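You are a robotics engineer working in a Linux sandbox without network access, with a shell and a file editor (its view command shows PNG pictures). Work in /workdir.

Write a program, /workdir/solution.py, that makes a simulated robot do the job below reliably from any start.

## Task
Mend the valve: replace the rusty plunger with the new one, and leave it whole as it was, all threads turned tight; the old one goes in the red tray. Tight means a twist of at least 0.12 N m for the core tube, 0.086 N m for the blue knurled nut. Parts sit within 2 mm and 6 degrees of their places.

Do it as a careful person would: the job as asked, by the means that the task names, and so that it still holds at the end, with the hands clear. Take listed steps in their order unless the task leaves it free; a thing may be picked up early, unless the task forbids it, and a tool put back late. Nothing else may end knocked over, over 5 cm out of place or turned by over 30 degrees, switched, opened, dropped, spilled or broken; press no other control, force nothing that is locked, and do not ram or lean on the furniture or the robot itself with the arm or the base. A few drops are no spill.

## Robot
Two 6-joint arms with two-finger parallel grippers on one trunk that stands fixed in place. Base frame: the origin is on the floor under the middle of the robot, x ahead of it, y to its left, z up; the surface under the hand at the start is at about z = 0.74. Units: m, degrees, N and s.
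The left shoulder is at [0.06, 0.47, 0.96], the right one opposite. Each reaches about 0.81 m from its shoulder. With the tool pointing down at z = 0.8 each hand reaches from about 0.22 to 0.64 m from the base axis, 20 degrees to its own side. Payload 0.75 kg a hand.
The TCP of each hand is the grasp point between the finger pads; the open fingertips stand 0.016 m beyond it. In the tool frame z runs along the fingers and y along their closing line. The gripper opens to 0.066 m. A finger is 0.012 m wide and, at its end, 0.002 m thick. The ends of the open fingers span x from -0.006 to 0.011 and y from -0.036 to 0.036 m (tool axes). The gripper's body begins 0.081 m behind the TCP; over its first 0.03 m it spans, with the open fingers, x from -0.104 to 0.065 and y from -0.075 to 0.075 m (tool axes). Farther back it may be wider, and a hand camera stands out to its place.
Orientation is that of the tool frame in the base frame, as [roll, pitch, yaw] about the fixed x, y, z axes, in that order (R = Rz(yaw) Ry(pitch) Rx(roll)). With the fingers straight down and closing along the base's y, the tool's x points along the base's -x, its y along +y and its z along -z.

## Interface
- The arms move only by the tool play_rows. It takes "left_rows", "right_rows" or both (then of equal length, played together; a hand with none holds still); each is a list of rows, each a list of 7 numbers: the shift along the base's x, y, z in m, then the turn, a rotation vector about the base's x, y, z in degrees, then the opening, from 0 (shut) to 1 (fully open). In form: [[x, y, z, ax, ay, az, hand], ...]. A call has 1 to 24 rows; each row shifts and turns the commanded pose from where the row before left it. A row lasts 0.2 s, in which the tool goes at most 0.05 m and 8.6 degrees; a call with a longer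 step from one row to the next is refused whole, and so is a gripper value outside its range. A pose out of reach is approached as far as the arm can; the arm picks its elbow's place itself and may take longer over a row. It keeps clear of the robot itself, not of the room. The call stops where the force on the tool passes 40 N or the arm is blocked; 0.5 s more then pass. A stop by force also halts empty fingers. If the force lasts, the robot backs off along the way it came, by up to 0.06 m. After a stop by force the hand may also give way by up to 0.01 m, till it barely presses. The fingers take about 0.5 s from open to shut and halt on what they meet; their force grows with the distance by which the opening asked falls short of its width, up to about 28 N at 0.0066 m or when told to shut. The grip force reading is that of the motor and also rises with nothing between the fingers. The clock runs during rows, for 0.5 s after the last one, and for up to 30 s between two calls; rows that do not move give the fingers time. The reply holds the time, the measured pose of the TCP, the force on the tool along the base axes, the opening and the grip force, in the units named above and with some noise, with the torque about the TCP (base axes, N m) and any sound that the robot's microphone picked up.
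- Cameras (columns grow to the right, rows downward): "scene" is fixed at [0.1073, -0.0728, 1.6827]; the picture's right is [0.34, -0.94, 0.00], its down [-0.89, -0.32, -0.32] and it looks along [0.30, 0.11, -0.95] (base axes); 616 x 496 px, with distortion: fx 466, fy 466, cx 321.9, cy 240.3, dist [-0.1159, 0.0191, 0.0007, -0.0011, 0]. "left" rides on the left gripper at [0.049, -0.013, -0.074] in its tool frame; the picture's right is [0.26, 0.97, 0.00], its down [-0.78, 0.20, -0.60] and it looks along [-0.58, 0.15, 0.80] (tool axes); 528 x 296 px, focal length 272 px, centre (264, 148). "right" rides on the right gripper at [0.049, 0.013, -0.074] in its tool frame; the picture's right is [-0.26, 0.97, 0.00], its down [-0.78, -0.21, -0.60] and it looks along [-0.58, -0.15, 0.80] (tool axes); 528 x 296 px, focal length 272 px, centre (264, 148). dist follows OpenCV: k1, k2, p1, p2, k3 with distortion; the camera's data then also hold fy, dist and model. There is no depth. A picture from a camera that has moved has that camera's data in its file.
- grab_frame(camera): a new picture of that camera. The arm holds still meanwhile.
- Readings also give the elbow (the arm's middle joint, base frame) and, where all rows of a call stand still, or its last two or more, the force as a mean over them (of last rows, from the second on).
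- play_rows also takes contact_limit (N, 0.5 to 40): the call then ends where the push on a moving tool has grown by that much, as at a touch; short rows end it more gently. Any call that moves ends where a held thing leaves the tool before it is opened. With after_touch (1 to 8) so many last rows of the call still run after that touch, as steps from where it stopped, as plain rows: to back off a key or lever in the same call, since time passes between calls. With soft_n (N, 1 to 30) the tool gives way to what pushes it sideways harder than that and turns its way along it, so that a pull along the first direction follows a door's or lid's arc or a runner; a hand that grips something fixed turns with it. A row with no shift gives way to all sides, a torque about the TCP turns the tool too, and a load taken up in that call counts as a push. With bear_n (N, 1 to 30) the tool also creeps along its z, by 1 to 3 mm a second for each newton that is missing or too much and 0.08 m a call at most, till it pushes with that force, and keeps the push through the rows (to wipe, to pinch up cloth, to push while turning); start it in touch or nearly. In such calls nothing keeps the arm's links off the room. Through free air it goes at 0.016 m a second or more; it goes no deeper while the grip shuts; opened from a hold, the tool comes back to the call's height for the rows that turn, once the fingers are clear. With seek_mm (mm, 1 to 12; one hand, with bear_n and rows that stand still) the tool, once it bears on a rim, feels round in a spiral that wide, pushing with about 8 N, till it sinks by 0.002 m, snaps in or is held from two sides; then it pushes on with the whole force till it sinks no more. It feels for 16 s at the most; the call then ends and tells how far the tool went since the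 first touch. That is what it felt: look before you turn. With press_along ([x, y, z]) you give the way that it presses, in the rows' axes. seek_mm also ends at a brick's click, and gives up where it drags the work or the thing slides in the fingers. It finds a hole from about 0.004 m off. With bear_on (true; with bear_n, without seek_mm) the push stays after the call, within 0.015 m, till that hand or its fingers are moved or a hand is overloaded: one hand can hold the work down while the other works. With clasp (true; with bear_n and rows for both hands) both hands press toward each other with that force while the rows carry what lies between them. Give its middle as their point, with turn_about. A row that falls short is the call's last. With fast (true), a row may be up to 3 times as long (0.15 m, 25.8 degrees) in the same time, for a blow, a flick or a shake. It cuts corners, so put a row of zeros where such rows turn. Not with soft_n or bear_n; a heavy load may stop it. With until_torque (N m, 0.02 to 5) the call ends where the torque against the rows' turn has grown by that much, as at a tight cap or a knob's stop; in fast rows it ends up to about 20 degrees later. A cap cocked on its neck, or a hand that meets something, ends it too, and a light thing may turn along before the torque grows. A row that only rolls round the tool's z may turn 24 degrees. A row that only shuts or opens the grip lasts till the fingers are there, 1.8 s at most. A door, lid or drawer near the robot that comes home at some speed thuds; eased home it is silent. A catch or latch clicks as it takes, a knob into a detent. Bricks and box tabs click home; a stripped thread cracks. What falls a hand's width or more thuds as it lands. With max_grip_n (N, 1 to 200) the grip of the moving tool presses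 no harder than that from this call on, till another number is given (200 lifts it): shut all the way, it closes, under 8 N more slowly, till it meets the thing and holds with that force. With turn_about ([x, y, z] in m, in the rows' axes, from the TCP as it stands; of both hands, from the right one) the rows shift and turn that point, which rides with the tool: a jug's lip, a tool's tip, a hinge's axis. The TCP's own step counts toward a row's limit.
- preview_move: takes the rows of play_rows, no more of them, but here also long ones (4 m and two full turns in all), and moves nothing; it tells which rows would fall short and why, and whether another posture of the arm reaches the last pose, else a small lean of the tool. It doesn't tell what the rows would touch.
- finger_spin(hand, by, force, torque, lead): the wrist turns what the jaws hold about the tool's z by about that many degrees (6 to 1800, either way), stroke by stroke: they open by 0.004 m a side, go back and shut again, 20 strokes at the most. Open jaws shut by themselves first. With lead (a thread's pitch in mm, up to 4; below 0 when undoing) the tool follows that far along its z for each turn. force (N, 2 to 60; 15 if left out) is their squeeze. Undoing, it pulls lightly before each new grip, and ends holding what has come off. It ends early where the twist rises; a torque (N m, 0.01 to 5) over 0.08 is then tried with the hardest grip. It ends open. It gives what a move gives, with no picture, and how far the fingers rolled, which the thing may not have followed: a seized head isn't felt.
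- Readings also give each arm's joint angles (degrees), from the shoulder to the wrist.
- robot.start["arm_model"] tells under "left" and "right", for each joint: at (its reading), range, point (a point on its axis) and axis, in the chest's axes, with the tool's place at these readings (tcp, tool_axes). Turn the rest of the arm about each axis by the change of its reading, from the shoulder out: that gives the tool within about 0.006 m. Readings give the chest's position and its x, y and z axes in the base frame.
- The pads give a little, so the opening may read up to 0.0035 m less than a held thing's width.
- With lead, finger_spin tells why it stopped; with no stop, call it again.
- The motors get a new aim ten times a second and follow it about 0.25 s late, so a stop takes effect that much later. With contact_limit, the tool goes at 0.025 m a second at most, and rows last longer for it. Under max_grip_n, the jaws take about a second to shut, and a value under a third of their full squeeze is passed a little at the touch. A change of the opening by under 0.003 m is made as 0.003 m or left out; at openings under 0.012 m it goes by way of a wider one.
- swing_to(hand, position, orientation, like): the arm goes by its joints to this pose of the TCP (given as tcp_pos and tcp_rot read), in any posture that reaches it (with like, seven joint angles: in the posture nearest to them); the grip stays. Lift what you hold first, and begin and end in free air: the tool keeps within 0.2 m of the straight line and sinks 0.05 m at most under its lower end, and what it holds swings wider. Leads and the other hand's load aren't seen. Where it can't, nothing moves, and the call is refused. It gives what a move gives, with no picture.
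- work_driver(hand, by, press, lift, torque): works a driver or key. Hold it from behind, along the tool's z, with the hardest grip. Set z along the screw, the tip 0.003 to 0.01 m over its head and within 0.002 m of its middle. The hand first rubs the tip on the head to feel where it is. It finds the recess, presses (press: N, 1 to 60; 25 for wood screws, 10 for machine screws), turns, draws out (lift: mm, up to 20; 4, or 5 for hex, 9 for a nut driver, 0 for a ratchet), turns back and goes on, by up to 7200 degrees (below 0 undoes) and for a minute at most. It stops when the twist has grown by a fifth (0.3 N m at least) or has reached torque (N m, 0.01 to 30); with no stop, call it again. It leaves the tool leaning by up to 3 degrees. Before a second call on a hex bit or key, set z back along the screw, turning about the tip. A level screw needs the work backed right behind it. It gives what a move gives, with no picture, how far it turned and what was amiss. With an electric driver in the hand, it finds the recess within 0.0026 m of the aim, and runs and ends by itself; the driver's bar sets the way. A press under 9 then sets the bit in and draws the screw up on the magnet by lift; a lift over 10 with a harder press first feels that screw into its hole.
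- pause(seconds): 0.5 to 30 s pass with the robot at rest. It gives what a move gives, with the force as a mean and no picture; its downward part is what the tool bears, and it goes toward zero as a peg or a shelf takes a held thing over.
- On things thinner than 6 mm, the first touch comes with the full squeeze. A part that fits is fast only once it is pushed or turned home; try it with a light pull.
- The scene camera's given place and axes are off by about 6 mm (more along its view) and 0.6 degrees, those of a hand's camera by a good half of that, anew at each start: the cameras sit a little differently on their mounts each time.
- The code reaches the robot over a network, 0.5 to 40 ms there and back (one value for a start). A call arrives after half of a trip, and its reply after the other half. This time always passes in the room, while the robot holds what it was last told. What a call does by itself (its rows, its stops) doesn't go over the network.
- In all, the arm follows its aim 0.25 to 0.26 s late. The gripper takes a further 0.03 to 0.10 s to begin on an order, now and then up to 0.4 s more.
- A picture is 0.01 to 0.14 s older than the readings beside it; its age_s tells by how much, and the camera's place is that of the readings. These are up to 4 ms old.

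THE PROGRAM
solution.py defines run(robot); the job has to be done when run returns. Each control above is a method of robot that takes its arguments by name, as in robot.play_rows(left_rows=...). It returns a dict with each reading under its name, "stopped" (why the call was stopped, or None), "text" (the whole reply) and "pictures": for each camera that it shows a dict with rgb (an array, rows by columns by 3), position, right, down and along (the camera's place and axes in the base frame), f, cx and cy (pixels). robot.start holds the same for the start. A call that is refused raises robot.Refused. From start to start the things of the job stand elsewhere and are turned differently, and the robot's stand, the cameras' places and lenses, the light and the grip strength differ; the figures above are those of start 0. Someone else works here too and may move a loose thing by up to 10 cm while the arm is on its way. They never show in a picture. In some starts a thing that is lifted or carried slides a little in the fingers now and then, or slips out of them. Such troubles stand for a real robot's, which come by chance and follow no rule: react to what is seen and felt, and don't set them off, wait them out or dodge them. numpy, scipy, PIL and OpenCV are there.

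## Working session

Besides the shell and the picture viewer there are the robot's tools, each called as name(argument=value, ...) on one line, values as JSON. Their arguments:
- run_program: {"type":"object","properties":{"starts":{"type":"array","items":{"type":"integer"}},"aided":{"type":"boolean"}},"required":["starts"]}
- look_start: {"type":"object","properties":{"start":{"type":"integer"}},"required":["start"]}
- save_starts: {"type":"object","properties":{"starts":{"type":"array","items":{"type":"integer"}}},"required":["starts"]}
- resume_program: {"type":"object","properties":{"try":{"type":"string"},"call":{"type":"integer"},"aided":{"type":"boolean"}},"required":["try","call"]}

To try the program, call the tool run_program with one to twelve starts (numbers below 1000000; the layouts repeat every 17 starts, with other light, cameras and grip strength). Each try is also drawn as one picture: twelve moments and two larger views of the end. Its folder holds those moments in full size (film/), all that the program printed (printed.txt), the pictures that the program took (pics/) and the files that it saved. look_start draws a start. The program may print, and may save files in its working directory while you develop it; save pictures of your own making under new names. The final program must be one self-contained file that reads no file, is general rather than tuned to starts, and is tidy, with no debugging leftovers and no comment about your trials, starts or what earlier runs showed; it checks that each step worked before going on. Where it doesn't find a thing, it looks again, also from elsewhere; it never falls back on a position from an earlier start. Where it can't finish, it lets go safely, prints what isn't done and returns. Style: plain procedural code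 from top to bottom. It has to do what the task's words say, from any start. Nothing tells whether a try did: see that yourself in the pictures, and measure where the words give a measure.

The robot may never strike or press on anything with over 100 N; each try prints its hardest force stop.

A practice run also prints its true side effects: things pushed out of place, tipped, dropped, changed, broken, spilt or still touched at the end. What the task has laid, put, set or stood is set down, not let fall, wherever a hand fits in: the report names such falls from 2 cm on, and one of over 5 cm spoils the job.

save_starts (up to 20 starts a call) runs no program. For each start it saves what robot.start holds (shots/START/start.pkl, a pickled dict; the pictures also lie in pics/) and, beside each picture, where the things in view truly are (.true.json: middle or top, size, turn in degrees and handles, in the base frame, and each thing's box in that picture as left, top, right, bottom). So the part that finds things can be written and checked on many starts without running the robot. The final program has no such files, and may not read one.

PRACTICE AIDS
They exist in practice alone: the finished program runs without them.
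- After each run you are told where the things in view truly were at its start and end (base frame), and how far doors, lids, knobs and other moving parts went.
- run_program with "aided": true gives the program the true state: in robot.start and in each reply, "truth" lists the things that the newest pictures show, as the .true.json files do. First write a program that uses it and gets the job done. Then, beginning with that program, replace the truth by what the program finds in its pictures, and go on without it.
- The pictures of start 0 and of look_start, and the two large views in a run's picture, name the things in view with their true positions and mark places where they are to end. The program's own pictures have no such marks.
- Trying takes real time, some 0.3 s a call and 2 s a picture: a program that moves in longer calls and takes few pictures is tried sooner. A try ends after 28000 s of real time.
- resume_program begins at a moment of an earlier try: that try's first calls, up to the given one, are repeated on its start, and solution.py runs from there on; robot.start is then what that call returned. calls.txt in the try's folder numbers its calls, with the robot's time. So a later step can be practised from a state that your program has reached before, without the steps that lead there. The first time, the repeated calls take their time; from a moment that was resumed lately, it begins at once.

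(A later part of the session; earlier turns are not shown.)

```bash
cd /workdir; ls; ls runs | tail -30; wc -l src/*.py; cat src/10_geometry.py src/15_models.py
```

```text
an1.py
an2.py
an3.py
ba0.pkl
ba0.py
build.py
cases.pkl
dev.py
devlog.py
dv.py
fing.py
mont.py
pics
runs
shots
solution.py
src
start0
t1.py
t2.pkl
t2.py
t3.py
t4.py
t5.py
t6.py
v
x1.py
x2.py
x3.py
x4.py
x5.py
xc.py
002_start0
003_start0
003_start1
003_start8
004_start8
005_start1
006_start1
007_start1
008_start1
009_start1
010_start1
011_start1
012_start1
013_start1
014_start1
014_start10
014_start3
014_start8
015_start1
016_start1
017_start1
018_start1
019_start1
020_start1
021_start1
022_start1
023_start1
  153 src/10_geometry.py
   40 src/15_models.py
  131 src/20_vision.py
  272 src/30_arm.py
  596 total
"""Mend the solenoid valve: strip it, bin the rusty plunger, fit the new one and rebuild it.

Lengths are in m and angles in radians unless a name says otherwise. A pose is a 4 x 4 matrix.
"""
from types import SimpleNamespace

import cv2
import numpy as np
from scipy.optimize import least_squares
from scipy.spatial import ConvexHull
from scipy.spatial.transform import Rotation

MM = 0.001
DEG = np.pi / 180
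X, Y, Z = np.eye(3)


# ---------------------------------------------------------------- poses

def unit(v):
    return v / np.maximum(np.linalg.norm(v, axis=-1, keepdims=True), 1e-12)


def pose(position=(0, 0, 0), turn=(0, 0, 0)):
    """The pose at a position, turned by a rotation vector or matrix."""
    result = np.eye(4)
    result[:3, :3] = turn if np.ndim(turn) == 2 else cv2.Rodrigues(np.array(turn, float))[0]
    result[:3, 3] = position
    return result


def inverse(frame):
    return pose(-frame[:3, :3].T @ frame[:3, 3], frame[:3, :3].T)


def place(frame, points):
    return np.asarray(points) @ frame[:3, :3].T + frame[:3, 3]


def nudged(frame, step):
    """The frame shifted by step[:3] and turned about its own origin by step[3:], in outer axes."""
    return pose(frame[:3, 3] + step[:3], pose(turn=step[3:])[:3, :3] @ frame[:3, :3])


def shifted(frame, shift):
    return pose(frame[:3, 3] + shift, frame[:3, :3])


def step_between(start, end):
    """The step that nudges one pose into another."""
    turn = Rotation.from_matrix(end[:3, :3] @ start[:3, :3].T).as_rotvec()
    return np.r_[end[:3, 3] - start[:3, 3], turn]


def heading(vector):
    return np.arctan2(vector[1], vector[0])


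def level(angle):
    return np.array([np.cos(angle), np.sin(angle), 0.0])


def wrapped(angle):
    return (angle + np.pi) % (2 * np.pi) - np.pi


# ---------------------------------------------------------------- solids

def polygon(across, sides=32):
    """A regular outline, given by its width across the flats; with many sides, a circle."""
    angles = (np.arange(sides) + 0.5) * 2 * np.pi / sides
    return np.c_[np.cos(angles), np.sin(angles)] * across / 2 / np.cos(np.pi / sides)


def rectangle(length, width, radius=0.0):
    corners = np.array([[1, 1], [-1, 1], [-1, -1], [1, -1]]) * [length / 2 - radius, width / 2 - radius]
    if not radius:
        return corners
    angles = (np.arange(4)[:, None] + np.linspace(0, 1, 6)) * np.pi / 2
    return (corners[:, None] + radius * np.stack([np.cos(angles), np.sin(angles)], -1)).reshape(-1, 2)


def hull(points):
    """A convex solid that can hide things but has no edges to be fitted."""
    planes = np.unique(ConvexHull(points).equations.round(7), axis=0)
    return SimpleNamespace(corners=np.array(points), planes=planes)


def prism(outline, bottom, top, frame=np.eye(4), bore=None, rims=(0, 1)):
    """A convex outline drawn out along z, in mm, with the rim of a bore on its ends."""
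    outline, ends = np.array(outline) * MM, np.array([bottom, top]) * MM
    solid = hull(place(frame, [[*corner, z] for corner in outline for z in ends]))
    solid.outline, solid.ends, solid.frame, solid.rims = outline, ends, frame, rims
    solid.bore = bore
    return solid


def moved(solids, frame):
    """The solids, as things that hide others, at a pose."""
    back = inverse(frame)
    return [SimpleNamespace(corners=place(frame, solid.corners), planes=solid.planes @ back) for solid in solids]


def hidden(points, eye, solids, margin):
    """Which points lie behind one of the solids, each grown by the margin."""
    covered = np.zeros(len(points), bool)
    for solid in solids:
        start = solid.planes[:, :3] @ eye + solid.planes[:, 3] - margin
        slope = (points - eye) @ solid.planes[:, :3].T
        crossing = -start / np.where(abs(slope) < 1e-12, 1e-12, slope)
        enter = np.where(slope < 0, crossing, 0).max(1)
        leave = np.where(slope >= 0, crossing, 1).min(1)
        covered |= enter < np.minimum(leave, 1)
    return covered


def rim_samples(outline, spacing):
    """Points along an outline, with its direction and the number of the side at each."""
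    sides = np.roll(outline, -1, 0) - outline
    lengths = np.linalg.norm(sides, axis=1)
    count = max(8, int(lengths.sum() / spacing))
    along = (np.arange(count) + 0.5) * lengths.sum() / count
    side = np.searchsorted(np.cumsum(lengths), along)
    part = (along - np.cumsum(lengths)[side]) / lengths[side] + 1
    return outline[side] + sides[side] * part[:, None], unit(sides)[side], side


def prism_edges(solid, eye, spacing):
    """Points and directions of the edges that a prism turns to the eye."""
    eye = place(inverse(solid.frame), eye)
    sides = unit(np.roll(solid.outline, -1, 0) - solid.outline)
    facing = ((eye[:2] - solid.outline) * np.c_[sides[:, 1], -sides[:, 0]]).sum(1) > 0
    points, directions = [np.zeros((0, 3))], [np.zeros((0, 3))]
    for end in solid.rims:
        z = solid.ends[end]
        face_seen = (eye[2] > z) == bool(end)
        rim, tangent, side = rim_samples(solid.outline, spacing)
        rims = [(rim[facing[side] | face_seen], tangent[facing[side] | face_seen])]
        if face_seen and solid.bore is not None:
            rims.append(rim_samples(polygon(solid.bore * MM), spacing)[:2])
        for rim, tangent in rims:
            points.append(np.c_[rim, np.full(len(rim), z)])
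            directions.append(np.c_[tangent, np.zeros(len(rim))])
    sharp = (sides * np.roll(sides, 1, 0)).sum(1) < 0.8
    before = np.roll(facing, 1)
    count = max(1, int(np.ptp(solid.ends) / spacing))
    heights = solid.ends[0] + (np.arange(count) + 0.5) * np.ptp(solid.ends) / count
    for corner in solid.outline[(facing != before) | (sharp & facing)]:
        points.append(np.c_[np.tile(corner, (count, 1)), heights])
        directions.append(np.tile(Z, (count, 1)))
    return place(solid.frame, np.concatenate(points)), np.concatenate(directions) @ solid.frame[:3, :3].T


# ---------------------------------------------------------------- the parts, each with its origin under its axis

EDGE_STEP = 14.0


def port(side):
    frame = pose([0, 0, 30.5 * MM], Y * side * np.pi / 2)
    return [prism(polygon(26, 6), 25, 38, frame, rims=[0]), prism(polygon(30, 6), 38, 54, frame),
            prism(polygon(22), 54, 60, frame)]


BODY = ([prism(rectangle(50, 46, 6), 8, 62), prism(rectangle(140, 80), 0, 7.5)] + port(1) + port(-1)
        + [prism(polygon(8.5), 8, 10.7, pose([x * MM, y * MM, 0]), rims=[1]) for x in (-59, 59) for y in (-29, 29)])
NUT = [prism(polygon(28), 0, 13, bore=10.5)]
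COIL = [prism(rectangle(38.5, 38.5, 7), 0, 39, bore=19), prism(rectangle(7, 26) + [22.5, 0], 7.5, 34)]
TUBE = [prism(polygon(17.6), 18, 56), prism(polygon(9.8), 56, 66.7, rims=[1]), prism(polygon(36, 6), 7, 18)]
SPRING = [prism(polygon(12.1), 0, 16, bore=9.2)]
PLUNGER = [prism(polygon(13.9), 0, 37.8), prism(polygon(8.5), 38, 45.2, rims=[1])]


def stacked(solids, frame):
    """The solids of a part as they sit at a pose in another part's frame."""
    return [prism(s.outline / MM, *(s.ends / MM), frame @ s.frame, s.bore, s.rims) for s in solids]


def finger(side, opening, shape=(3.6, 5.0, 0.35, 0.095, 0.2, 0.45, 0.0)):
    """One finger in the tool's frame, with the three edges of its outline round the tip."""
    middle, half, far_x, far_y, near_x, near_y, thick = shape
    flip, out = np.array([1, side, 1]) * MM, np.array([0, opening / 2 / MM, 0])
    far, near = np.array([middle - half, 0, 16]), np.array([middle + half, thick, 16])
    up_far, up_near = np.array([-far_x, far_y, -1]), np.array([near_x, near_y, -1])
    solid = hull((np.array([far, near, near + [0, 0.5, 0], far + 75 * up_far, far + 75 * up_far + [0, 22, 0],
                            near + 75 * up_near, near + 75 * up_near * [1, 0.2, 1]]) + out) * flip)
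    lines = [(far + 3 * up_far, far + 36 * up_far, 18), (near + 2 * up_near, near + 24 * up_near, 18),
             (0.8 * far + 0.2 * near, 0.2 * far + 0.8 * near, 8)]
    solid.wires = (np.concatenate([(np.linspace(a, b, n) + out) * flip for a, b, n in lines]),
                   np.concatenate([np.tile(unit((b - a) * flip), (n, 1)) for a, b, n in lines]))
    return solid
```

```bash
cd /workdir; cat src/20_vision.py
```

```text
# ---------------------------------------------------------------- fitting solids to pictures

def project(view, points):
    """Pixel positions of points; those behind the camera land far outside the picture."""
    local = place(inverse(view.camera), points)
    flat = local[..., :2] / np.maximum(local[..., 2:], 1e-3)
    return flat * view.focal + view.centre


def sight_lines(view, pixels):
    flat = (np.asarray(pixels, float) - view.centre) / view.focal
    return unit(np.concatenate([flat, np.ones_like(flat[..., :1])], -1) @ view.camera[:3, :3].T)


def on_plane(view, pixels, height):
    """Where the sight lines of pixels meet a level plane."""
    lines, eye = sight_lines(view, pixels), view.camera[:3, 3]
    return eye + lines * (height - eye[2]) / np.minimum(lines[..., 2:], -1e-3)


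def in_picture(view, pixels, border=3):
    size = np.array(view.image.shape[1::-1])
    return np.all((pixels >= border) & (pixels <= size - 1 - border), axis=-1)


def sample(image, pixels):
    """The image at a two-dimensional array of pixel positions."""
    return cv2.remap(image, pixels.astype(np.float32), None, cv2.INTER_LINEAR, borderMode=cv2.BORDER_REPLICATE)


def visible_edges(view, solids, frame, spacing_px=4):
    """Edge points of a model that show in a view: in the model's frame, as pixels, and their pixel normals."""
    eye = place(inverse(frame), view.camera[:3, 3])
    spacing = spacing_px * np.linalg.norm(eye - solids[0].corners.mean(0)) / view.focal
    edges = [prism_edges(solid, eye, spacing) for solid in solids if hasattr(solid, "outline")]
    edges += [solid.wires for solid in solids if hasattr(solid, "wires")]
    points, directions = (np.concatenate(part) for part in zip(*edges))
    pixels = project(view, place(frame, points))
    tangent = unit(project(view, place(frame, points + 1e-4 * directions)) - pixels)
    seen = in_picture(view, pixels) & ~hidden(points, eye, solids, -0.2 * MM)
    seen &= ~hidden(place(frame, points), view.camera[:3, 3], view.blockers, 0.4 * MM)
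    return points[seen], pixels[seen], np.c_[-tangent[:, 1], tangent[:, 0]][seen]


def edge_peaks(view, pixels, normals, reach):
    """Offsets and strengths (0 to 1) of the colour edges that cross each normal."""
    offsets = np.arange(-reach - 1.5, reach + 1.6, 0.5)
    lines = pixels[:, None] + normals[:, None] * offsets[:, None]
    aside = np.c_[normals[:, 1], -normals[:, 0]][:, None]
    profile = sum(sample(view.image, lines + k * aside) for k in (-1, 0, 1)) / 3
    slope = np.linalg.norm(profile[:, 3:] - profile[:, :-3], axis=2)
    left, middle, right = slope[:, :-2], slope[:, 1:-1], slope[:, 2:]
    fine = 0.25 * (left - right) / np.minimum(left - 2 * middle + right, -1e-6)
    strength = np.where((middle > left) & (middle >= right), middle ** 2 / (middle ** 2 + EDGE_STEP ** 2), 0)
    return offsets[2:-3] + 0.25 + np.clip(fine, -0.5, 0.5), strength


def pixel_rates(view, points, normals, origin):
    """How each point's pixel moves along its normal with a step of the model about its origin."""
    local = place(inverse(view.camera), points)
    rate = np.c_[normals, -(normals * local[:, :2]).sum(1) / local[:, 2]] * view.focal / local[:, 2:]
    rate = rate @ view.camera[:3, :3].T
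    return np.c_[rate, np.cross(points - origin, rate)]


def fit(views, solids, frame, spread, reach=4.0):
    """Draw a model onto the edges in the views, from a first pose that may be off by the spread (six numbers).

    Gives the pose, the share of the edges that were found, and the information matrix of the pose.
    """
    first, prior = frame, np.diag(1 / np.square(spread))
    for width in np.geomspace(reach, 0.7, 7):
        information, pull, found = np.zeros((6, 6)), np.zeros(6), [np.zeros(0)]
        for view in views:
            points, pixels, normals = visible_edges(view, solids, frame)
            if len(points) < 4:
                continue
            offsets, strength = edge_peaks(view, pixels, normals, 2.5 * width)
            weights = strength * np.exp(-0.5 * (offsets / width) ** 2)
            total = weights.sum(1)
            trust = total / (total + 0.25) / (1 + width ** 2)
            rates = pixel_rates(view, place(frame, points), normals, frame[:3, 3])
            information += (rates.T * trust) @ rates
            pull += rates.T @ (trust * (weights * offsets).sum(1) / np.maximum(total, 1e-9))
            found.append(weights.max(1))
        frame = nudged(frame, 1.3 * np.linalg.solve(information + prior, pull - prior @ step_between(first, frame)))
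    found = np.concatenate(found)
    return SimpleNamespace(pose=frame, score=found.sum() / max(len(found), 20), information=information,
                           count=len(found))


def edge_maps(view):
    """For eight directions, how strongly the picture has an edge across that direction near each pixel."""
    if view.maps is None:
        smooth = cv2.GaussianBlur(view.image, (0, 0), 0.8)
        across, down = (cv2.Sobel(smooth, -1, *order) / 4 for order in ((1, 0), (0, 1)))
        slopes = [np.linalg.norm(across * np.cos(a) + down * np.sin(a), axis=2) for a in np.arange(8) * np.pi / 8]
        maps = [np.maximum(slopes[k] - 1.5 * slopes[(k + 4) % 8], 0) for k in range(8)]
        view.maps = np.array([cv2.GaussianBlur(m ** 2 / (m ** 2 + EDGE_STEP ** 2), (0, 0), 1.2) for m in maps],
                             np.float32)
    return view.maps


def best_shift(view, solids, frame, reach):
    """Slide a model's edges over the picture: the best score, and the pixel shift that gives it."""
    _, pixels, normals = visible_edges(view, solids, frame)
    maps = np.pad(edge_maps(view), ((0, 0), (reach, reach), (reach, reach)))
    bins = np.round(np.arctan2(normals[:, 1], normals[:, 0]) / (np.pi / 8)).astype(int) % 8
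    size = 2 * reach + 1
    total = np.zeros((size, size))
    for k, (column, row) in zip(bins, np.round(pixels).astype(int)):
        total += maps[k, row:row + size, column:column + size]
    row, column = np.unravel_index(total.argmax(), total.shape)
    return total.max() / max(len(pixels), 20), np.array([column, row]) - reach


def search(view, solids, frames, reach, slide_level=False):
    """Each of the poses, slid across the view to where it suits best: (score, pose) pairs, the best first."""
    results = []
    for frame in frames:
        score, shift = best_shift(view, solids, frame, reach)
        middle = place(frame, solids[0].corners.mean(0))
        pixel, eye = project(view, middle) + shift, view.camera[:3, 3]
        if slide_level:
            there = on_plane(view, pixel, middle[2])
        else:
            there = eye + sight_lines(view, pixel) * np.linalg.norm(middle - eye)
        results.append((score, shifted(frame, there - middle)))
    return sorted(results, key=lambda result: -result[0])
```

```bash
cd /workdir; cat src/30_arm.py
```

```text
# ---------------------------------------------------------------- the arms

JOINTS = [0, 1, 3, 4, 5, 6]
FULL_OPENING = 0.066
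WRIST = 0.2  # from the TCP back to where the wrist's axes meet
STICKING = np.array([0.33, 0.62, 0.55, 0.12, 0.15, 0.25]) * DEG  # how far friction lets each joint trail its aim
SAG = np.array([0, -0.9, -0.65, 0, 0, 0]) * DEG  # and how far the arm's weight does


def new_arm(robot, hand):
    start = robot.start
    model = start["arm_model"][hand]
    chest = pose(start["chest position"], np.array(start["chest axes"]).T)
    arm = SimpleNamespace(
        robot=robot, hand=hand, zero=np.radians(model["at"])[JOINTS], limits=np.radians(model["range"])[JOINTS],
        axes=unit(np.array(model["axis"])[JOINTS] @ chest[:3, :3].T),
        points=place(chest, np.array(model["point"])[JOINTS]),
        rest=chest @ pose(model["tcp"], Rotation.from_matrix(np.array(model["tool_axes"]).T).as_matrix()),
        errors=np.zeros(6), grip=1.0, held=None, sightings=[])
    note(arm, start)
    arm.aim = arm.joints + SAG
    arm.mount = arm.given_mount = inverse(arm.read) @ camera_pose(start["pictures"][hand])
    return arm


def forward(arm, joints):
    """The tool's pose at joint angles, and its rates of shift and turn with each joint."""
    frame, axes, points = np.eye(4), [], []
    for axis, point, angle in zip(arm.axes, arm.points, joints - arm.zero):
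        axes.append(frame[:3, :3] @ axis)
        points.append(place(frame, point))
        turn = cv2.Rodrigues(axis * angle)[0]
        frame = frame @ pose(point - turn @ point, turn)
    tool = frame @ arm.rest
    return tool, np.r_[np.cross(axes, tool[:3, 3] - np.array(points)).T, np.array(axes).T]


def backward(arm, tool, joints):
    """Joint angles near the given ones that bring the tool to a pose, and by how far they miss it."""
    weight = np.array([1, 1, 1, 0.2, 0.2, 0.2])
    for _ in range(40):
        there, rates = forward(arm, joints)
        miss, rates = step_between(there, tool) * weight, rates * weight[:, None]
        if np.linalg.norm(miss) < 1e-5:
            break
        step = np.linalg.solve(rates.T @ rates + (1e-6 + 0.1 * miss @ miss) * np.eye(6), rates.T @ miss)
        joints = np.clip(joints + step, *arm.limits.T)
    return joints, np.linalg.norm(miss)


def true_tool(arm, joints, read, errors):
    return forward(arm, joints + errors)[0] @ inverse(forward(arm, joints)[0]) @ read


def note(arm, reply):
    """Take in the readings of a reply."""
    hand = arm.hand
    turn = Rotation.from_euler("xyz", reply[hand + "_tcp_rot"], degrees=True).as_matrix()
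    arm.reply, arm.read = reply, pose(reply[hand + "_tcp_pos"], turn)
    arm.joints = backward(arm, arm.read, np.radians(reply[hand + "_joint angles"])[JOINTS])[0]
    arm.tool = true_tool(arm, arm.joints, arm.read, arm.errors)
    arm.opening = reply[hand + "_opening"]
    return reply


def drive(arm, aims, still=1, turn_limit=8.5 * DEG, **options):
    """Take the motors' aim through a list of joint angles, then let the arm come to rest."""
    poses = [forward(arm, joints)[0] for joints in [arm.aim, *aims]]
    steps = []
    for step in (step_between(*pair) for pair in zip(poses, poses[1:])):
        parts = int(max(np.linalg.norm(step[:3]) / 0.045, np.linalg.norm(step[3:]) / turn_limit)) + 1
        steps += [step / parts] * parts
    steps += [np.zeros(6)] * still
    rows = [[*step[:3], *np.degrees(step[3:]), arm.grip] for step in steps]
    for first in range(0, len(rows), 24):
        reply = note(arm, arm.robot.play_rows(**{arm.hand + "_rows": rows[first:first + 24]}, **options))
        if reply["stopped"]:
            arm.aim = arm.joints + SAG
            return reply
    arm.aim = [arm.aim, *aims][-1]
    return reply


def lag(arm):
    """How far each joint's aim is ahead of it, beyond what the arm's weight asks."""
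    return arm.aim - SAG - arm.joints


def led(ahead, change):
    """The lead that gets joints over their friction when they are to move by a change."""
    way = np.sign(change)
    return ahead + way * np.clip(0.85 * STICKING - way * ahead, 0, 3 * abs(change))


def between(start, end, share):
    return nudged(start, step_between(start, end) * share)


def nudge(arm, aim):
    """Make a small change of aim. The robot ignores such a change unless it comes with a larger one: a twist."""
    return drive(arm, [aim + np.eye(6)[5] * 6 * DEG * np.sign(-aim[5] or 1), aim])


def in_reach(arm, tool, reach=0.597):
    """The pose, leaned outward about the TCP just so far that the wrist is within reach of the shoulder."""
    outward = level(heading(tool[:3, 3] - arm.points[1]))
    for lean in np.arange(0, 50, 0.5) * DEG:
        leaned = nudged(tool, np.r_[0, 0, 0, np.cross(outward, Z) * lean])
        if np.linalg.norm(place(leaned, -Z * WRIST) - arm.points[1]) <= reach:
            break
    return leaned


def move(arm, tool, speed=0.03, still=1, **options):
    """Go straight to a true pose of the tool; the speed is the way for each row."""
    step = step_between(arm.tool, tool)
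    count = int(max(np.linalg.norm(step[:3]) / speed, np.linalg.norm(step[3:]) / (6 * DEG))) + 1
    joints, ahead, aims = arm.joints + arm.errors, lag(arm), []
    for k in range(1, count + 1):
        before, joints = joints, backward(arm, in_reach(arm, between(arm.tool, tool, k / count), 0.604), joints)[0]
        ahead = led(ahead, joints - before)
        aims.append(joints - arm.errors + SAG + ahead)
    small = np.linalg.norm(step[:3]) < 3 * MM and count == 1
    reply = nudge(arm, aims[0]) if small else drive(arm, aims, still, **options)
    arm.aim = arm.joints + SAG + np.clip(lag(arm), -STICKING, STICKING)
    return reply


def wrist_swing(arm, tool, point):
    """The change of the wrist's joints alone, which hardly stick, that brings a point of the tool over its place."""
    rates = forward(arm, arm.joints + arm.errors)[1][:, 3:]
    lever = arm.tool[:3, :3] @ point
    sideways = (rates[:3] + np.cross(rates[3:].T, lever).T)[:2]
    miss = np.r_[(place(tool, point) - place(arm.tool, point))[:2], 0]
    return np.r_[0, 0, 0, np.linalg.lstsq(np.r_[sideways, 0.2 * rates[5:]], miss, rcond=0.05)[0]]


def settle(arm, tool, point=np.zeros(3), within=0.5 * MM, height=1.0 * MM, tries=14):
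    """Move to a pose and correct until a point of the tool is at its place."""
    for _ in range(tries):
        miss = place(tool, point) - place(arm.tool, point)
        sideways, turn = np.linalg.norm(miss[:2]), np.linalg.norm(step_between(arm.tool, tool)[3:])
        if abs(miss[2]) > height or sideways > 2.5 * MM or turn > 1.2 * DEG:
            move(arm, tool)
        elif sideways > within:
            nudge(arm, arm.aim + wrist_swing(arm, tool, point))
        else:
            return True
    return False


def push(arm):
    """The upward force on the tool, friction included."""
    return arm.reply[arm.hand + "_contact_force"][2]


def lower(arm, tool, point=np.zeros(3), careful=0.0, guided=0.0, press=4.0):
    """Lower the tool to a pose, a point of it kept over its place, until it is there or something bears it.

    From `careful` above the pose it goes in fine steps; from `guided` above it, a bore steers it.
    Gives how far above the pose it has stopped.
    """
    free, borne = [], 0
    for _ in range(70):
        gap = (place(arm.tool, point) - place(tool, point))[2]
        if gap < 0.5 * MM or borne >= 2:
            break
        joints, swing = arm.joints + arm.errors, wrist_swing(arm, tool, point) * (gap > guided)
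        off_line = np.linalg.norm(swing[3:5]) * WRIST > 0.9 * MM and gap < careful + 3 * MM and not borne
        drop = min(gap, np.clip((gap - careful) / 2, 1.2 * MM, 6 * MM))
        change = backward(arm, shifted(arm.tool, -Z * drop * (0.3 if off_line else 1)), joints)[0] - joints
        ahead = np.r_[led(lag(arm), change)[:3], np.clip(lag(arm)[3:], -0.8 * DEG, 0.8 * DEG) - lag(arm)[3:]]
        nudge(arm, np.r_[(arm.joints + SAG)[:3], arm.aim[3:]] + np.r_[ahead[:3], 0, 0, 0] + change + 0.8 * swing)
        if gap > careful or len(free) < 2:
            free.append(push(arm))
        borne = borne + 1 if push(arm) > np.median(free[-5:]) + press else 0
    return gap


def roll(arm, angle, rise=0.0, rate=20 * DEG, **options):
    """Turn the last joint alone, anticlockwise as seen from above, while the tool rises."""
    count = int(abs(angle) / rate) + 1
    risen = backward(arm, shifted(forward(arm, arm.aim)[0], Z * rise), arm.aim)[0] - arm.aim
    return drive(arm, [arm.aim + (risen + np.eye(6)[5] * angle) * k / count for k in range(1, count + 1)],
                 turn_limit=23 * DEG, **options)


def set_jaws(arm, width, **options):
    arm.grip = float(np.clip(width / FULL_OPENING, 0, 1))
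    return drive(arm, [], 2, **options)


def let_go(arm, width):
    """Take the strain off the arm, so that it stays where it is, and open the jaws."""
    nudge(arm, arm.joints + SAG)
    set_jaws(arm, width)
    arm.aim = arm.joints + SAG + 0.5 * lag(arm)


def pointing(position, yaw, lean=0.0):
    """A tool pose with the camera looking along the yaw and the fingers leaning that way from straight down."""
    return pose(position, Z * yaw) @ pose(turn=Y * (np.pi - lean))


# ---------------------------------------------------------------- the hand cameras

def camera_pose(picture):
    axes = np.c_[picture["right"], picture["down"], picture["along"]]
    return pose(picture["position"], Rotation.from_matrix(axes).as_matrix())


def new_view(picture, camera, blockers=()):
    return SimpleNamespace(image=picture["rgb"].astype(np.float32), camera=camera, focal=picture["f"],
                           centre=np.array([picture["cx"], picture["cy"]]) - 0.5, blockers=list(blockers), maps=None)


def fingers(opening):
    return [finger(1, opening), finger(-1, opening)]


def look(arm):
    """A picture from the hand's camera, placed where the camera truly is."""
    picture = arm.robot.grab_frame(camera=arm.hand)["pictures"][arm.hand]
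    arm.read = camera_pose(picture) @ inverse(arm.given_mount)
    arm.joints = backward(arm, arm.read, arm.joints)[0]
    arm.tool = true_tool(arm, arm.joints, arm.read, arm.errors)
    view = new_view(picture, arm.tool @ arm.mount, moved(fingers(arm.opening), arm.tool))
    view.tool, view.joints, view.read, view.opening = arm.tool, arm.joints, arm.read, arm.opening
    return view


def find_mount(arm, view):
    """Find how the camera sits on the hand from the outline of the open fingers."""
    local = SimpleNamespace(**{**vars(view), "camera": arm.mount, "blockers": []})
    model = fingers(arm.opening)
    guesses = search(local, model, [pose(arm.mount[:3, 2] * depth) for depth in np.arange(-14, 15, 2) * MM], 45)
    found = fit([local], model, guesses[0][1], [4 * MM] * 3 + [0.3 * DEG] * 3, 3)
    if found.score > 0.7:
        arm.mount = inverse(found.pose) @ arm.mount
        view.camera, view.blockers = view.tool @ arm.mount, moved(model, view.tool)
    return found.score > 0.7


def add_sighting(arm, view, found):
    """Keep where a picture showed the valve, in the camera's own frame."""
    turn = np.kron(np.eye(2), view.camera[:3, :3])
    spread = 0.3 * np.linalg.inv(found.information + np.eye(6)) + np.diag([0.15 * MM] * 3 + [0.06 * DEG] * 3) ** 2
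    arm.sightings.append(SimpleNamespace(
        joints=view.joints, read=view.read, valve=inverse(view.camera) @ found.pose,
        weight=np.linalg.inv(np.linalg.cholesky(turn.T @ spread @ turn))))


def calibrate(arm, valve, spread):
    """Work out the joints' errors and the valve's pose from all sightings. Gives the valve's pose."""
    arm.fingers_mount = getattr(arm, "fingers_mount", arm.mount)
    prior = np.r_[[2.5 * DEG] * 6, [0.3 * MM] * 3, [0.25 * DEG] * 3, spread]

    def misses(values):
        errors, mount, there = np.split(values * prior, 3)
        rows = [values]
        for seen in arm.sightings:
            camera = true_tool(arm, seen.joints, seen.read, errors) @ nudged(pose(), mount) @ arm.fingers_mount
            rows.append(seen.weight @ step_between(seen.valve, inverse(camera) @ nudged(valve, there)))
        return np.concatenate(rows)

    result = least_squares(misses, np.zeros(18), loss="soft_l1", f_scale=2.0, diff_step=None)
    arm.errors, mount, there = np.split(result.x * prior, 3)
    arm.mount = nudged(pose(), mount) @ arm.fingers_mount
    note(arm, arm.reply)
    return nudged(valve, there)
```

```bash
cd /workdir; cat build.py devlog.py xc.py x4.py x5.py; cat dv.py mont.py
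```

```text
import glob,sys
s=''.join(open(f).read() for f in sorted(glob.glob('/workdir/src/[0-8]*.py')))
for f in sys.argv[1:]: s+='\n\n'+open(f).read()
open('/workdir/solution.py','w').write(s.rstrip()+'\n')
import pickle as _pk, os as _os
np.set_printoptions(suppress=True,precision=2,linewidth=200)
_LOG=open('dev.txt','w'); _VIEWS=[]
def dbg(*a): print(*a,file=_LOG,flush=True)
U6=np.array([1e3]*3+[57.3]*3)
_look=look
def look(arm,tag=''):
    v=_look(arm); d=dict(vars(v)); d['image']=d['image'].astype(np.uint8); d['tag']=tag; d['t']=arm.reply['t']; d['hand']=arm.hand
    _os.makedirs('views',exist_ok=True); _pk.dump(d,open(f'views/{len(_VIEWS):03d}.pkl','wb')); _VIEWS.append(1)
    return v
def truth(reply,name):
    return next((t for t in reply['truth'] if t['name']==name),None)
def save_arm(arm,name,**k):
    _pk.dump(({a:b for a,b in vars(arm).items() if a not in('robot','reply')},k),open(name+'.pkl','wb'))
def load_arm(robot,path):
    d,k=_pk.load(open(path,'rb')); arm=SimpleNamespace(**d); arm.robot=robot; note(arm,robot.start)
    if not hasattr(arm,'aim'): arm.aim=arm.joints+SAG+arm.lag; arm.given_mount=inverse(arm.read)@camera_pose(robot.start['pictures'][arm.hand])
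    return arm,k
_drive=drive
def drive(arm,aims,still=1,**o):
    r=_drive(arm,aims,still,**o); h=arm.hand
    dbg('   drive',r['t'],arm.tool[:3,3]*1e3,'lag',(lag(arm)/DEG),'F',r[h+'_contact_force'],'Tz',r[h+'_torque'][2],'op',r[h+'_opening'],r[h+'_grip_force'],r['stopped'] or '',o or '',extra(r)); return r
def extra(r):
    return ' / '.join(l for l in r['text'].split('\n') if not l.startswith(('t:','left_','right_','chest','left joints','right joints','stopped')))
WHOLE=BODY+stacked(COIL,pose([0,0,.074]))+stacked(NUT,pose([0,0,.113]))
def aim_at(arm,point,yaw,lean,dist):
    T=pointing([0,0,0],yaw,lean); C=T@arm.mount
    return shifted(T,point-C[:3,3]-C[:3,:3]@unit(np.array([0,-0.13,1]))*dist)
def cal(robot):
    arm=new_arm(robot,'left'); other=new_arm(robot,'right')
    move(other,pointing([0.3,-0.3,1.04],0))
    c=truth(robot.start,'core tube'); V0=pose([*c['centre'][:2],0.74],Z*c['yaw']*DEG); V=V0
    for k,(yaw,lean,dist) in enumerate([(-30,0,.24),(20,0,0.19),(-100,0,.19),(-45,0,.17)]):
        move(arm,aim_at(arm,V[:3,3]+[0,0,.06],yaw*DEG,lean*DEG,dist))
        v=look(arm)
        if k==0: dbg('mount',find_mount(arm,v),arm.mount[:3,3]*1e3)
        g=search(v,WHOLE,[nudged(V,np.r_[0,0,0,0,0,a*DEG]) for a in (-6,-3,0,3,6)],40)
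        f=fit([v],WHOLE,g[0][1],[.01]*3+[.07]*3,6); f=fit([v],WHOLE,f.pose,[.01]*3+[.07]*3,2.5)
        dbg(k,f.score,step_between(V,f.pose)*U6)
        add_sighting(arm,v,f); V=calibrate(arm,V0,[.0002,.0002,.0002,1e-4,1e-4,0.002])
    save_arm(arm,'cal',V=V)
    return arm,V
def spin(arm,**k):
    r=note(arm,arm.robot.finger_spin(hand=arm.hand,**k)); dbg('spin',k,r['t'],arm.tool[:3,3]*1e3,r[arm.hand+'_opening'],r[arm.hand+'_grip_force'],r['stopped'],extra(r),r[arm.hand+'_joint angles'][-1]); 
    tell(r); return r
def tell(r,names=('core tube','plunger','spring')):
    dbg('  truth',[(t['name'],t.get('centre'),t.get('yaw'),t.get('tilt')) for t in r.get('truth',[]) if any(n in t['name'] for n in names) and 'holder' not in t['name']])
def yaw_of(arm): return heading(-arm.tool[:3,0])
def spin_to(arm,q6): return roll(arm,q6*DEG-arm.joints[5])
def unscrew(arm,P,z,width,strokes,pitch):
    for s in range(strokes):
        spin_to(arm,-160)
        settle(arm,pointing(P+[0,0,z],yaw_of(arm)))
        set_jaws(arm,0); 
        for k in range(4): roll(arm,80*DEG,pitch*80/360); 
        z+=pitch*320/360
        T=arm.tool; move(arm,shifted(T,Z*0.006)); tell(look2(arm))
        if arm.tool[2,3]-T[2,3]>0.004: return True
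        move(arm,T); set_jaws(arm,width)
def look2(arm):
    look(arm); return arm.reply
def down_to(arm,T,**o):
    move(arm,shifted(T,Z*0.02)); settle(arm,T,within=0.8*MM,tries=4)
def park(arm,xy,z,yaw,width):
    T=arm.tool; h=T[2,3]
    move(arm,pointing([*xy,h],yaw)); move(arm,pointing([*xy,z+.012],yaw)); settle(arm,pointing([*xy,z+.005],yaw),within=2*MM)
    move(arm,pointing([*xy,z-.002],yaw),speed=.002); tell(look2(arm))
    set_jaws(arm,width); move(arm,pointing([*xy,z+.03],yaw),speed=.01); tell(look2(arm)); move(arm,pointing([*xy,h],yaw))
def survey(arm,p,views):
    for yaw,lean,dist in views:
        move(arm,aim_at(arm,np.array(p),yaw*DEG,lean*DEG,dist)); look(arm)
def grab(arm,p,yaw,width,x=.0036,**o):
    T=pointing(p,yaw)@pose([-x,0,0])
    move(arm,in_reach(arm,shifted(T,Z*0.05))); set_jaws(arm,width); settle(arm,shifted(T,Z*.03),within=.001,height=.003); look(arm)
    move(arm,shifted(T,Z*.004),speed=.01); settle(arm,T,within=.0005); look(arm)
    set_jaws(arm,0,**o); tell(look2(arm)); return T
def inhand(arm,model,guess,spread=(.0015,.0003,.0005,.003,.02,.003)):
    v=look(arm); v.camera=arm.mount; v.blockers=moved(fingers(arm.opening),pose())
    f=fit([v],model,guess,list(spread),4); dbg('inhand',f.score,f.count,f.pose[:3,3]*1e3,f.pose[:3,2]); return f.pose
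def refind(arm,V,model=BODY):
    v=look(arm); f=fit([v],model,V,[.001,.001,.0003,.002,.002,.002],3); dbg('valve',f.score,f.count,step_between(V,f.pose)*U6); return f.pose
def upright(arm,H,p,yaw):
    """tool pose that holds the part (pose H in the tool) upright at p"""
    T=pointing([0,0,0],yaw); a=T[:3,:3]@H[:3,2]; T=nudged(T,np.r_[0,0,0,np.cross(a,Z)]); return shifted(T,p-place(T,H[:3,3]))
def sink(arm,T,point,z1,step=.001,n=20):
    out=[]
    for k in range(n):
        if arm.tool[2,3]<T[2,3]+z1: break
        A=backward(arm,shifted(forward(arm,arm.aim)[0],-Z*step),arm.aim)[0]; r=_drive(arm,[A+np.eye(6)[5]*6*DEG,A])
        m=(place(arm.tool,point)-place(T,point))*1e3; out.append(f"({m[0]:.1f},{m[1]:.1f},{m[2]:.1f}|{r['left_contact_force'][2]:.0f})")
        if r['left_contact_force'][2]>9: break
    dbg('sink',' '.join(out))
def fetch(arm,model,guess,zt,width,x,yaw=-45*DEG,**o):
    """pick a part standing at guess (pose); TCP zt above its bottom"""
    T=pointing(guess[:3,3]+Z*zt,yaw)@pose([-x,0,0]); move(arm,shifted(arm.tool,Z*max(0,.91-arm.tool[2,3])))
    move(arm,shifted(T,Z*(.91-T[2,3]))); set_jaws(arm,width); move(arm,shifted(T,Z*.035),still=3)
    v=look(arm); g=search(v,model,[guess],12,True)[0][1]; f=fit([v],model,g,[.002,.002,.0002,.002,.002,.1],3); dbg('found',f.score,step_between(guess,f.pose)*U6)
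    T=pointing(f.pose[:3,3]+Z*zt,yaw)@pose([-x,0,0]); lower(arm,T); settle(arm,T,within=.0007,height=.0015)
    set_jaws(arm,0,**o); tell(look2(arm))
    H=inverse(arm.tool)@f.pose; H[1,3]=0; H=inhand(arm,model,H)
    move(arm,shifted(arm.tool,Z*.02),speed=.005); move(arm,shifted(arm.tool,Z*(.80+zt+.07-arm.tool[2,3]))); return inhand(arm,model,H)
def put(arm,H,p,first,yaw=-45*DEG,guided=0,press=4):
    T=upright(arm,H,p,yaw); pt=H[:3,3]
    move(arm,shifted(T,Z*(arm.tool[2,3]-T[2,3]))); move(arm,shifted(T,Z*(first+.012)),speed=.01)
    g=lower(arm,T,pt,first+.002,guided,press); dbg('GAP',g*1e3); tell(look2(arm)); return g
def tube(arm):
    t=[t for t in arm.reply['truth'] if t['name']=='core tube']; return (t[0]['centre'][2],t[0]['yaw'],t[0]['tilt']) if t else None
def run(robot):
    arm,k=load_arm(robot,'/workdir/runs/022_start1/a.pkl'); V=k['V']; P=V[:3,3]; z=arm.tool[2,3]
    for s in range(5):
        while arm.joints[5]>-160*DEG:
            a=max(-165*DEG-arm.joints[5],-83*DEG)
            r=roll(arm,a,.0015*a/(2*np.pi),rate=12*DEG,until_torque=0.1); dbg('  q6',arm.joints[5]/DEG,tube(arm))
            if r['stopped']: break
        if r['stopped']: break
        z=arm.tool[2,3]; let_go(arm,.035); spin_to(arm,165); settle(arm,pointing([*P[:2],z],yaw_of(arm)),within=.0008,height=.0015); set_jaws(arm,0)
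    for i in range(8):
        r=roll(arm,-3*DEG,still=4); dbg('  q6',arm.joints[5]/DEG,tube(arm),r['left_torque'])
    save_arm(arm,'a',V=V)
def run(robot):
    other=new_arm(robot,'right'); move(other,pointing([0.3,-0.3,1.04],0))
    arm=new_arm(robot,'left')
    C=pointing([.375,.155,.97],-45*DEG)
    note(arm,robot.swing_to(hand='left',position=C[:3,3].tolist(),orientation=Rotation.from_matrix(C[:3,:3]).as_euler('xyz',degrees=True).tolist()))
    A0=arm.aim=backward(arm,C,arm.joints)[0]; R=pose(turn=Z*45*DEG)[:3,:3]; E=np.eye(6)
    robot.pause(seconds=30)
    def e(): return R@(arm.read[:3,3]-C[:3,3])*1e3
    for pat in ([],[3],[3,-3,3],[8],[1.5,0,1.5,0,1.5],[2,4,6,4,2],[8,16,8]):
        D=[]
        for k in range(24):
            a=np.array([np.sin(k*.52),np.cos(k*.52)])*.35; A=A0+(E[3]*a[0]+E[4]*a[1])*DEG
            _drive(arm,[A+E[5]*p*DEG for p in pat]+[A],1); D.append([*a,1,*e()[:2]])
        D=np.array(D); c=np.linalg.lstsq(D[:,:3],D[:,3:],rcond=None)[0]
        dbg(pat,'coef',c.T.ravel(),'res',(D[:,3:]-D[:,:3]@c).std(0))
        dbg('    ',D[:12,3].round(1),D[:12,4].round(1))
import glob, pickle, sys, numpy as np, cv2
from PIL import Image
exec(compile(''.join(open(f).read() for f in sorted(glob.glob('/workdir/src/[0-8]*.py'))),'lib','exec'))
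np.set_printoptions(suppress=True,precision=2,linewidth=200)
def draw(view,items,scale=3,crop=None,color=(255,255,0),auto=None):
    v=cv2.resize(np.clip(view.image,0,255).astype(np.uint8),None,fx=scale,fy=scale,interpolation=cv2.INTER_CUBIC); allp=[]
    for solids,frame in items:
        _,px,_=visible_edges(view,solids,frame,3); allp.append(px)
        for p in px: cv2.circle(v,(int((p[0]+.5)*scale),int((p[1]+.5)*scale)),1 if scale>2.5 else 0,color,-1)
    if auto:
        c=np.concatenate(allp); c=(c.min(0)+c.max(0))/2 if len(c) else np.array([264,148]); 
        v=np.pad(v,((auto[1],auto[1]),(auto[0],auto[0]),(0,0))); x=int(c[0]*scale+auto[0]/2); y=int(c[1]*scale+auto[1]/2); v=v[y:y+auto[1],x:x+auto[0]]
    if crop: v=v[int(crop[1]*scale):int(crop[3]*scale),int(crop[0]*scale):int(crop[2]*scale)]
    return np.ascontiguousarray(v[::-1,::-1])
def tile(T,cols=3,out='/workdir/v/a.png'):
    T=list(T)
    while len(T)%cols: T.append(np.zeros_like(T[0]))
    Image.fromarray(np.vstack([np.hstack(T[i:i+cols]) for i in range(0,len(T),cols)])).save(out)
def tune(make,params,cases,steps=(1,0.5,0.25,0.12),refit=None,keys=None):
    """coordinate search on shape params; cases: list of [view,frame]"""
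    def score(p):
        S=make(**p); t=0;n=0
        for view,frame in cases:
            _,px,nn=visible_edges(view,S,frame)
            if len(px)<2: continue
            o,s=edge_peaks(view,px,nn,3); t+=((s*np.exp(-0.5*(o/1.0)**2)).max(1)-0.35).sum(); n+=len(px)
        return t
    p=dict(params); best=score(p)
    for st in steps:
        for k in (keys or p):
            for sg in (1,-1):
                while True:
                    q=dict(p); q[k]+=sg*st; s=score(q)
                    if s>best: best,p=s,q
                    else: break
        if refit: refit(make(**p)); best=score(p)
    return {k:round(v,2) for k,v in p.items()}
def lv(run,k):
    d=pickle.load(open(f'/workdir/runs/{run}/views/{k:03d}.pkl','rb')); d['image']=d['image'].astype(np.float32); return SimpleNamespace(**d)
U6=np.array([1e3]*3+[57.3]*3)
import sys
from PIL import Image, ImageDraw
def mont(files,out,cols=3,scale=1.0,rot=True,crop=None):
    ims=[]
    for f in files:
        im=Image.open(f).convert('RGB')
        if crop: im=im.crop(crop)
        if rot and 'scene' not in f and 'film' not in f: im=im.rotate(180)
        im=im.resize((int(im.width*scale),int(im.height*scale)),Image.LANCZOS)
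        ImageDraw.Draw(im).text((3,3),f.split('/')[-1],fill=(255,255,0))
        ims.append(im)
    w=max(i.width for i in ims);h=max(i.height for i in ims)
    W=Image.new('RGB',(w*min(cols,len(ims)),h*((len(ims)+cols-1)//cols)))
    for k,i in enumerate(ims): W.paste(i,((k%cols)*w,(k//cols)*h))
    W.save(out)
if __name__=='__main__':
    import argparse
    a=argparse.ArgumentParser();a.add_argument('files',nargs='+');a.add_argument('-o',default='v/a.png');a.add_argument('-c',type=int,default=3);a.add_argument('-s',type=float,default=1);a.add_argument('-n',action='store_true');a.add_argument('--crop')
    x=a.parse_args(); mont(x.files,x.o,x.c,x.s,not x.n,tuple(map(int,x.crop.split(','))) if x.crop else None)
```

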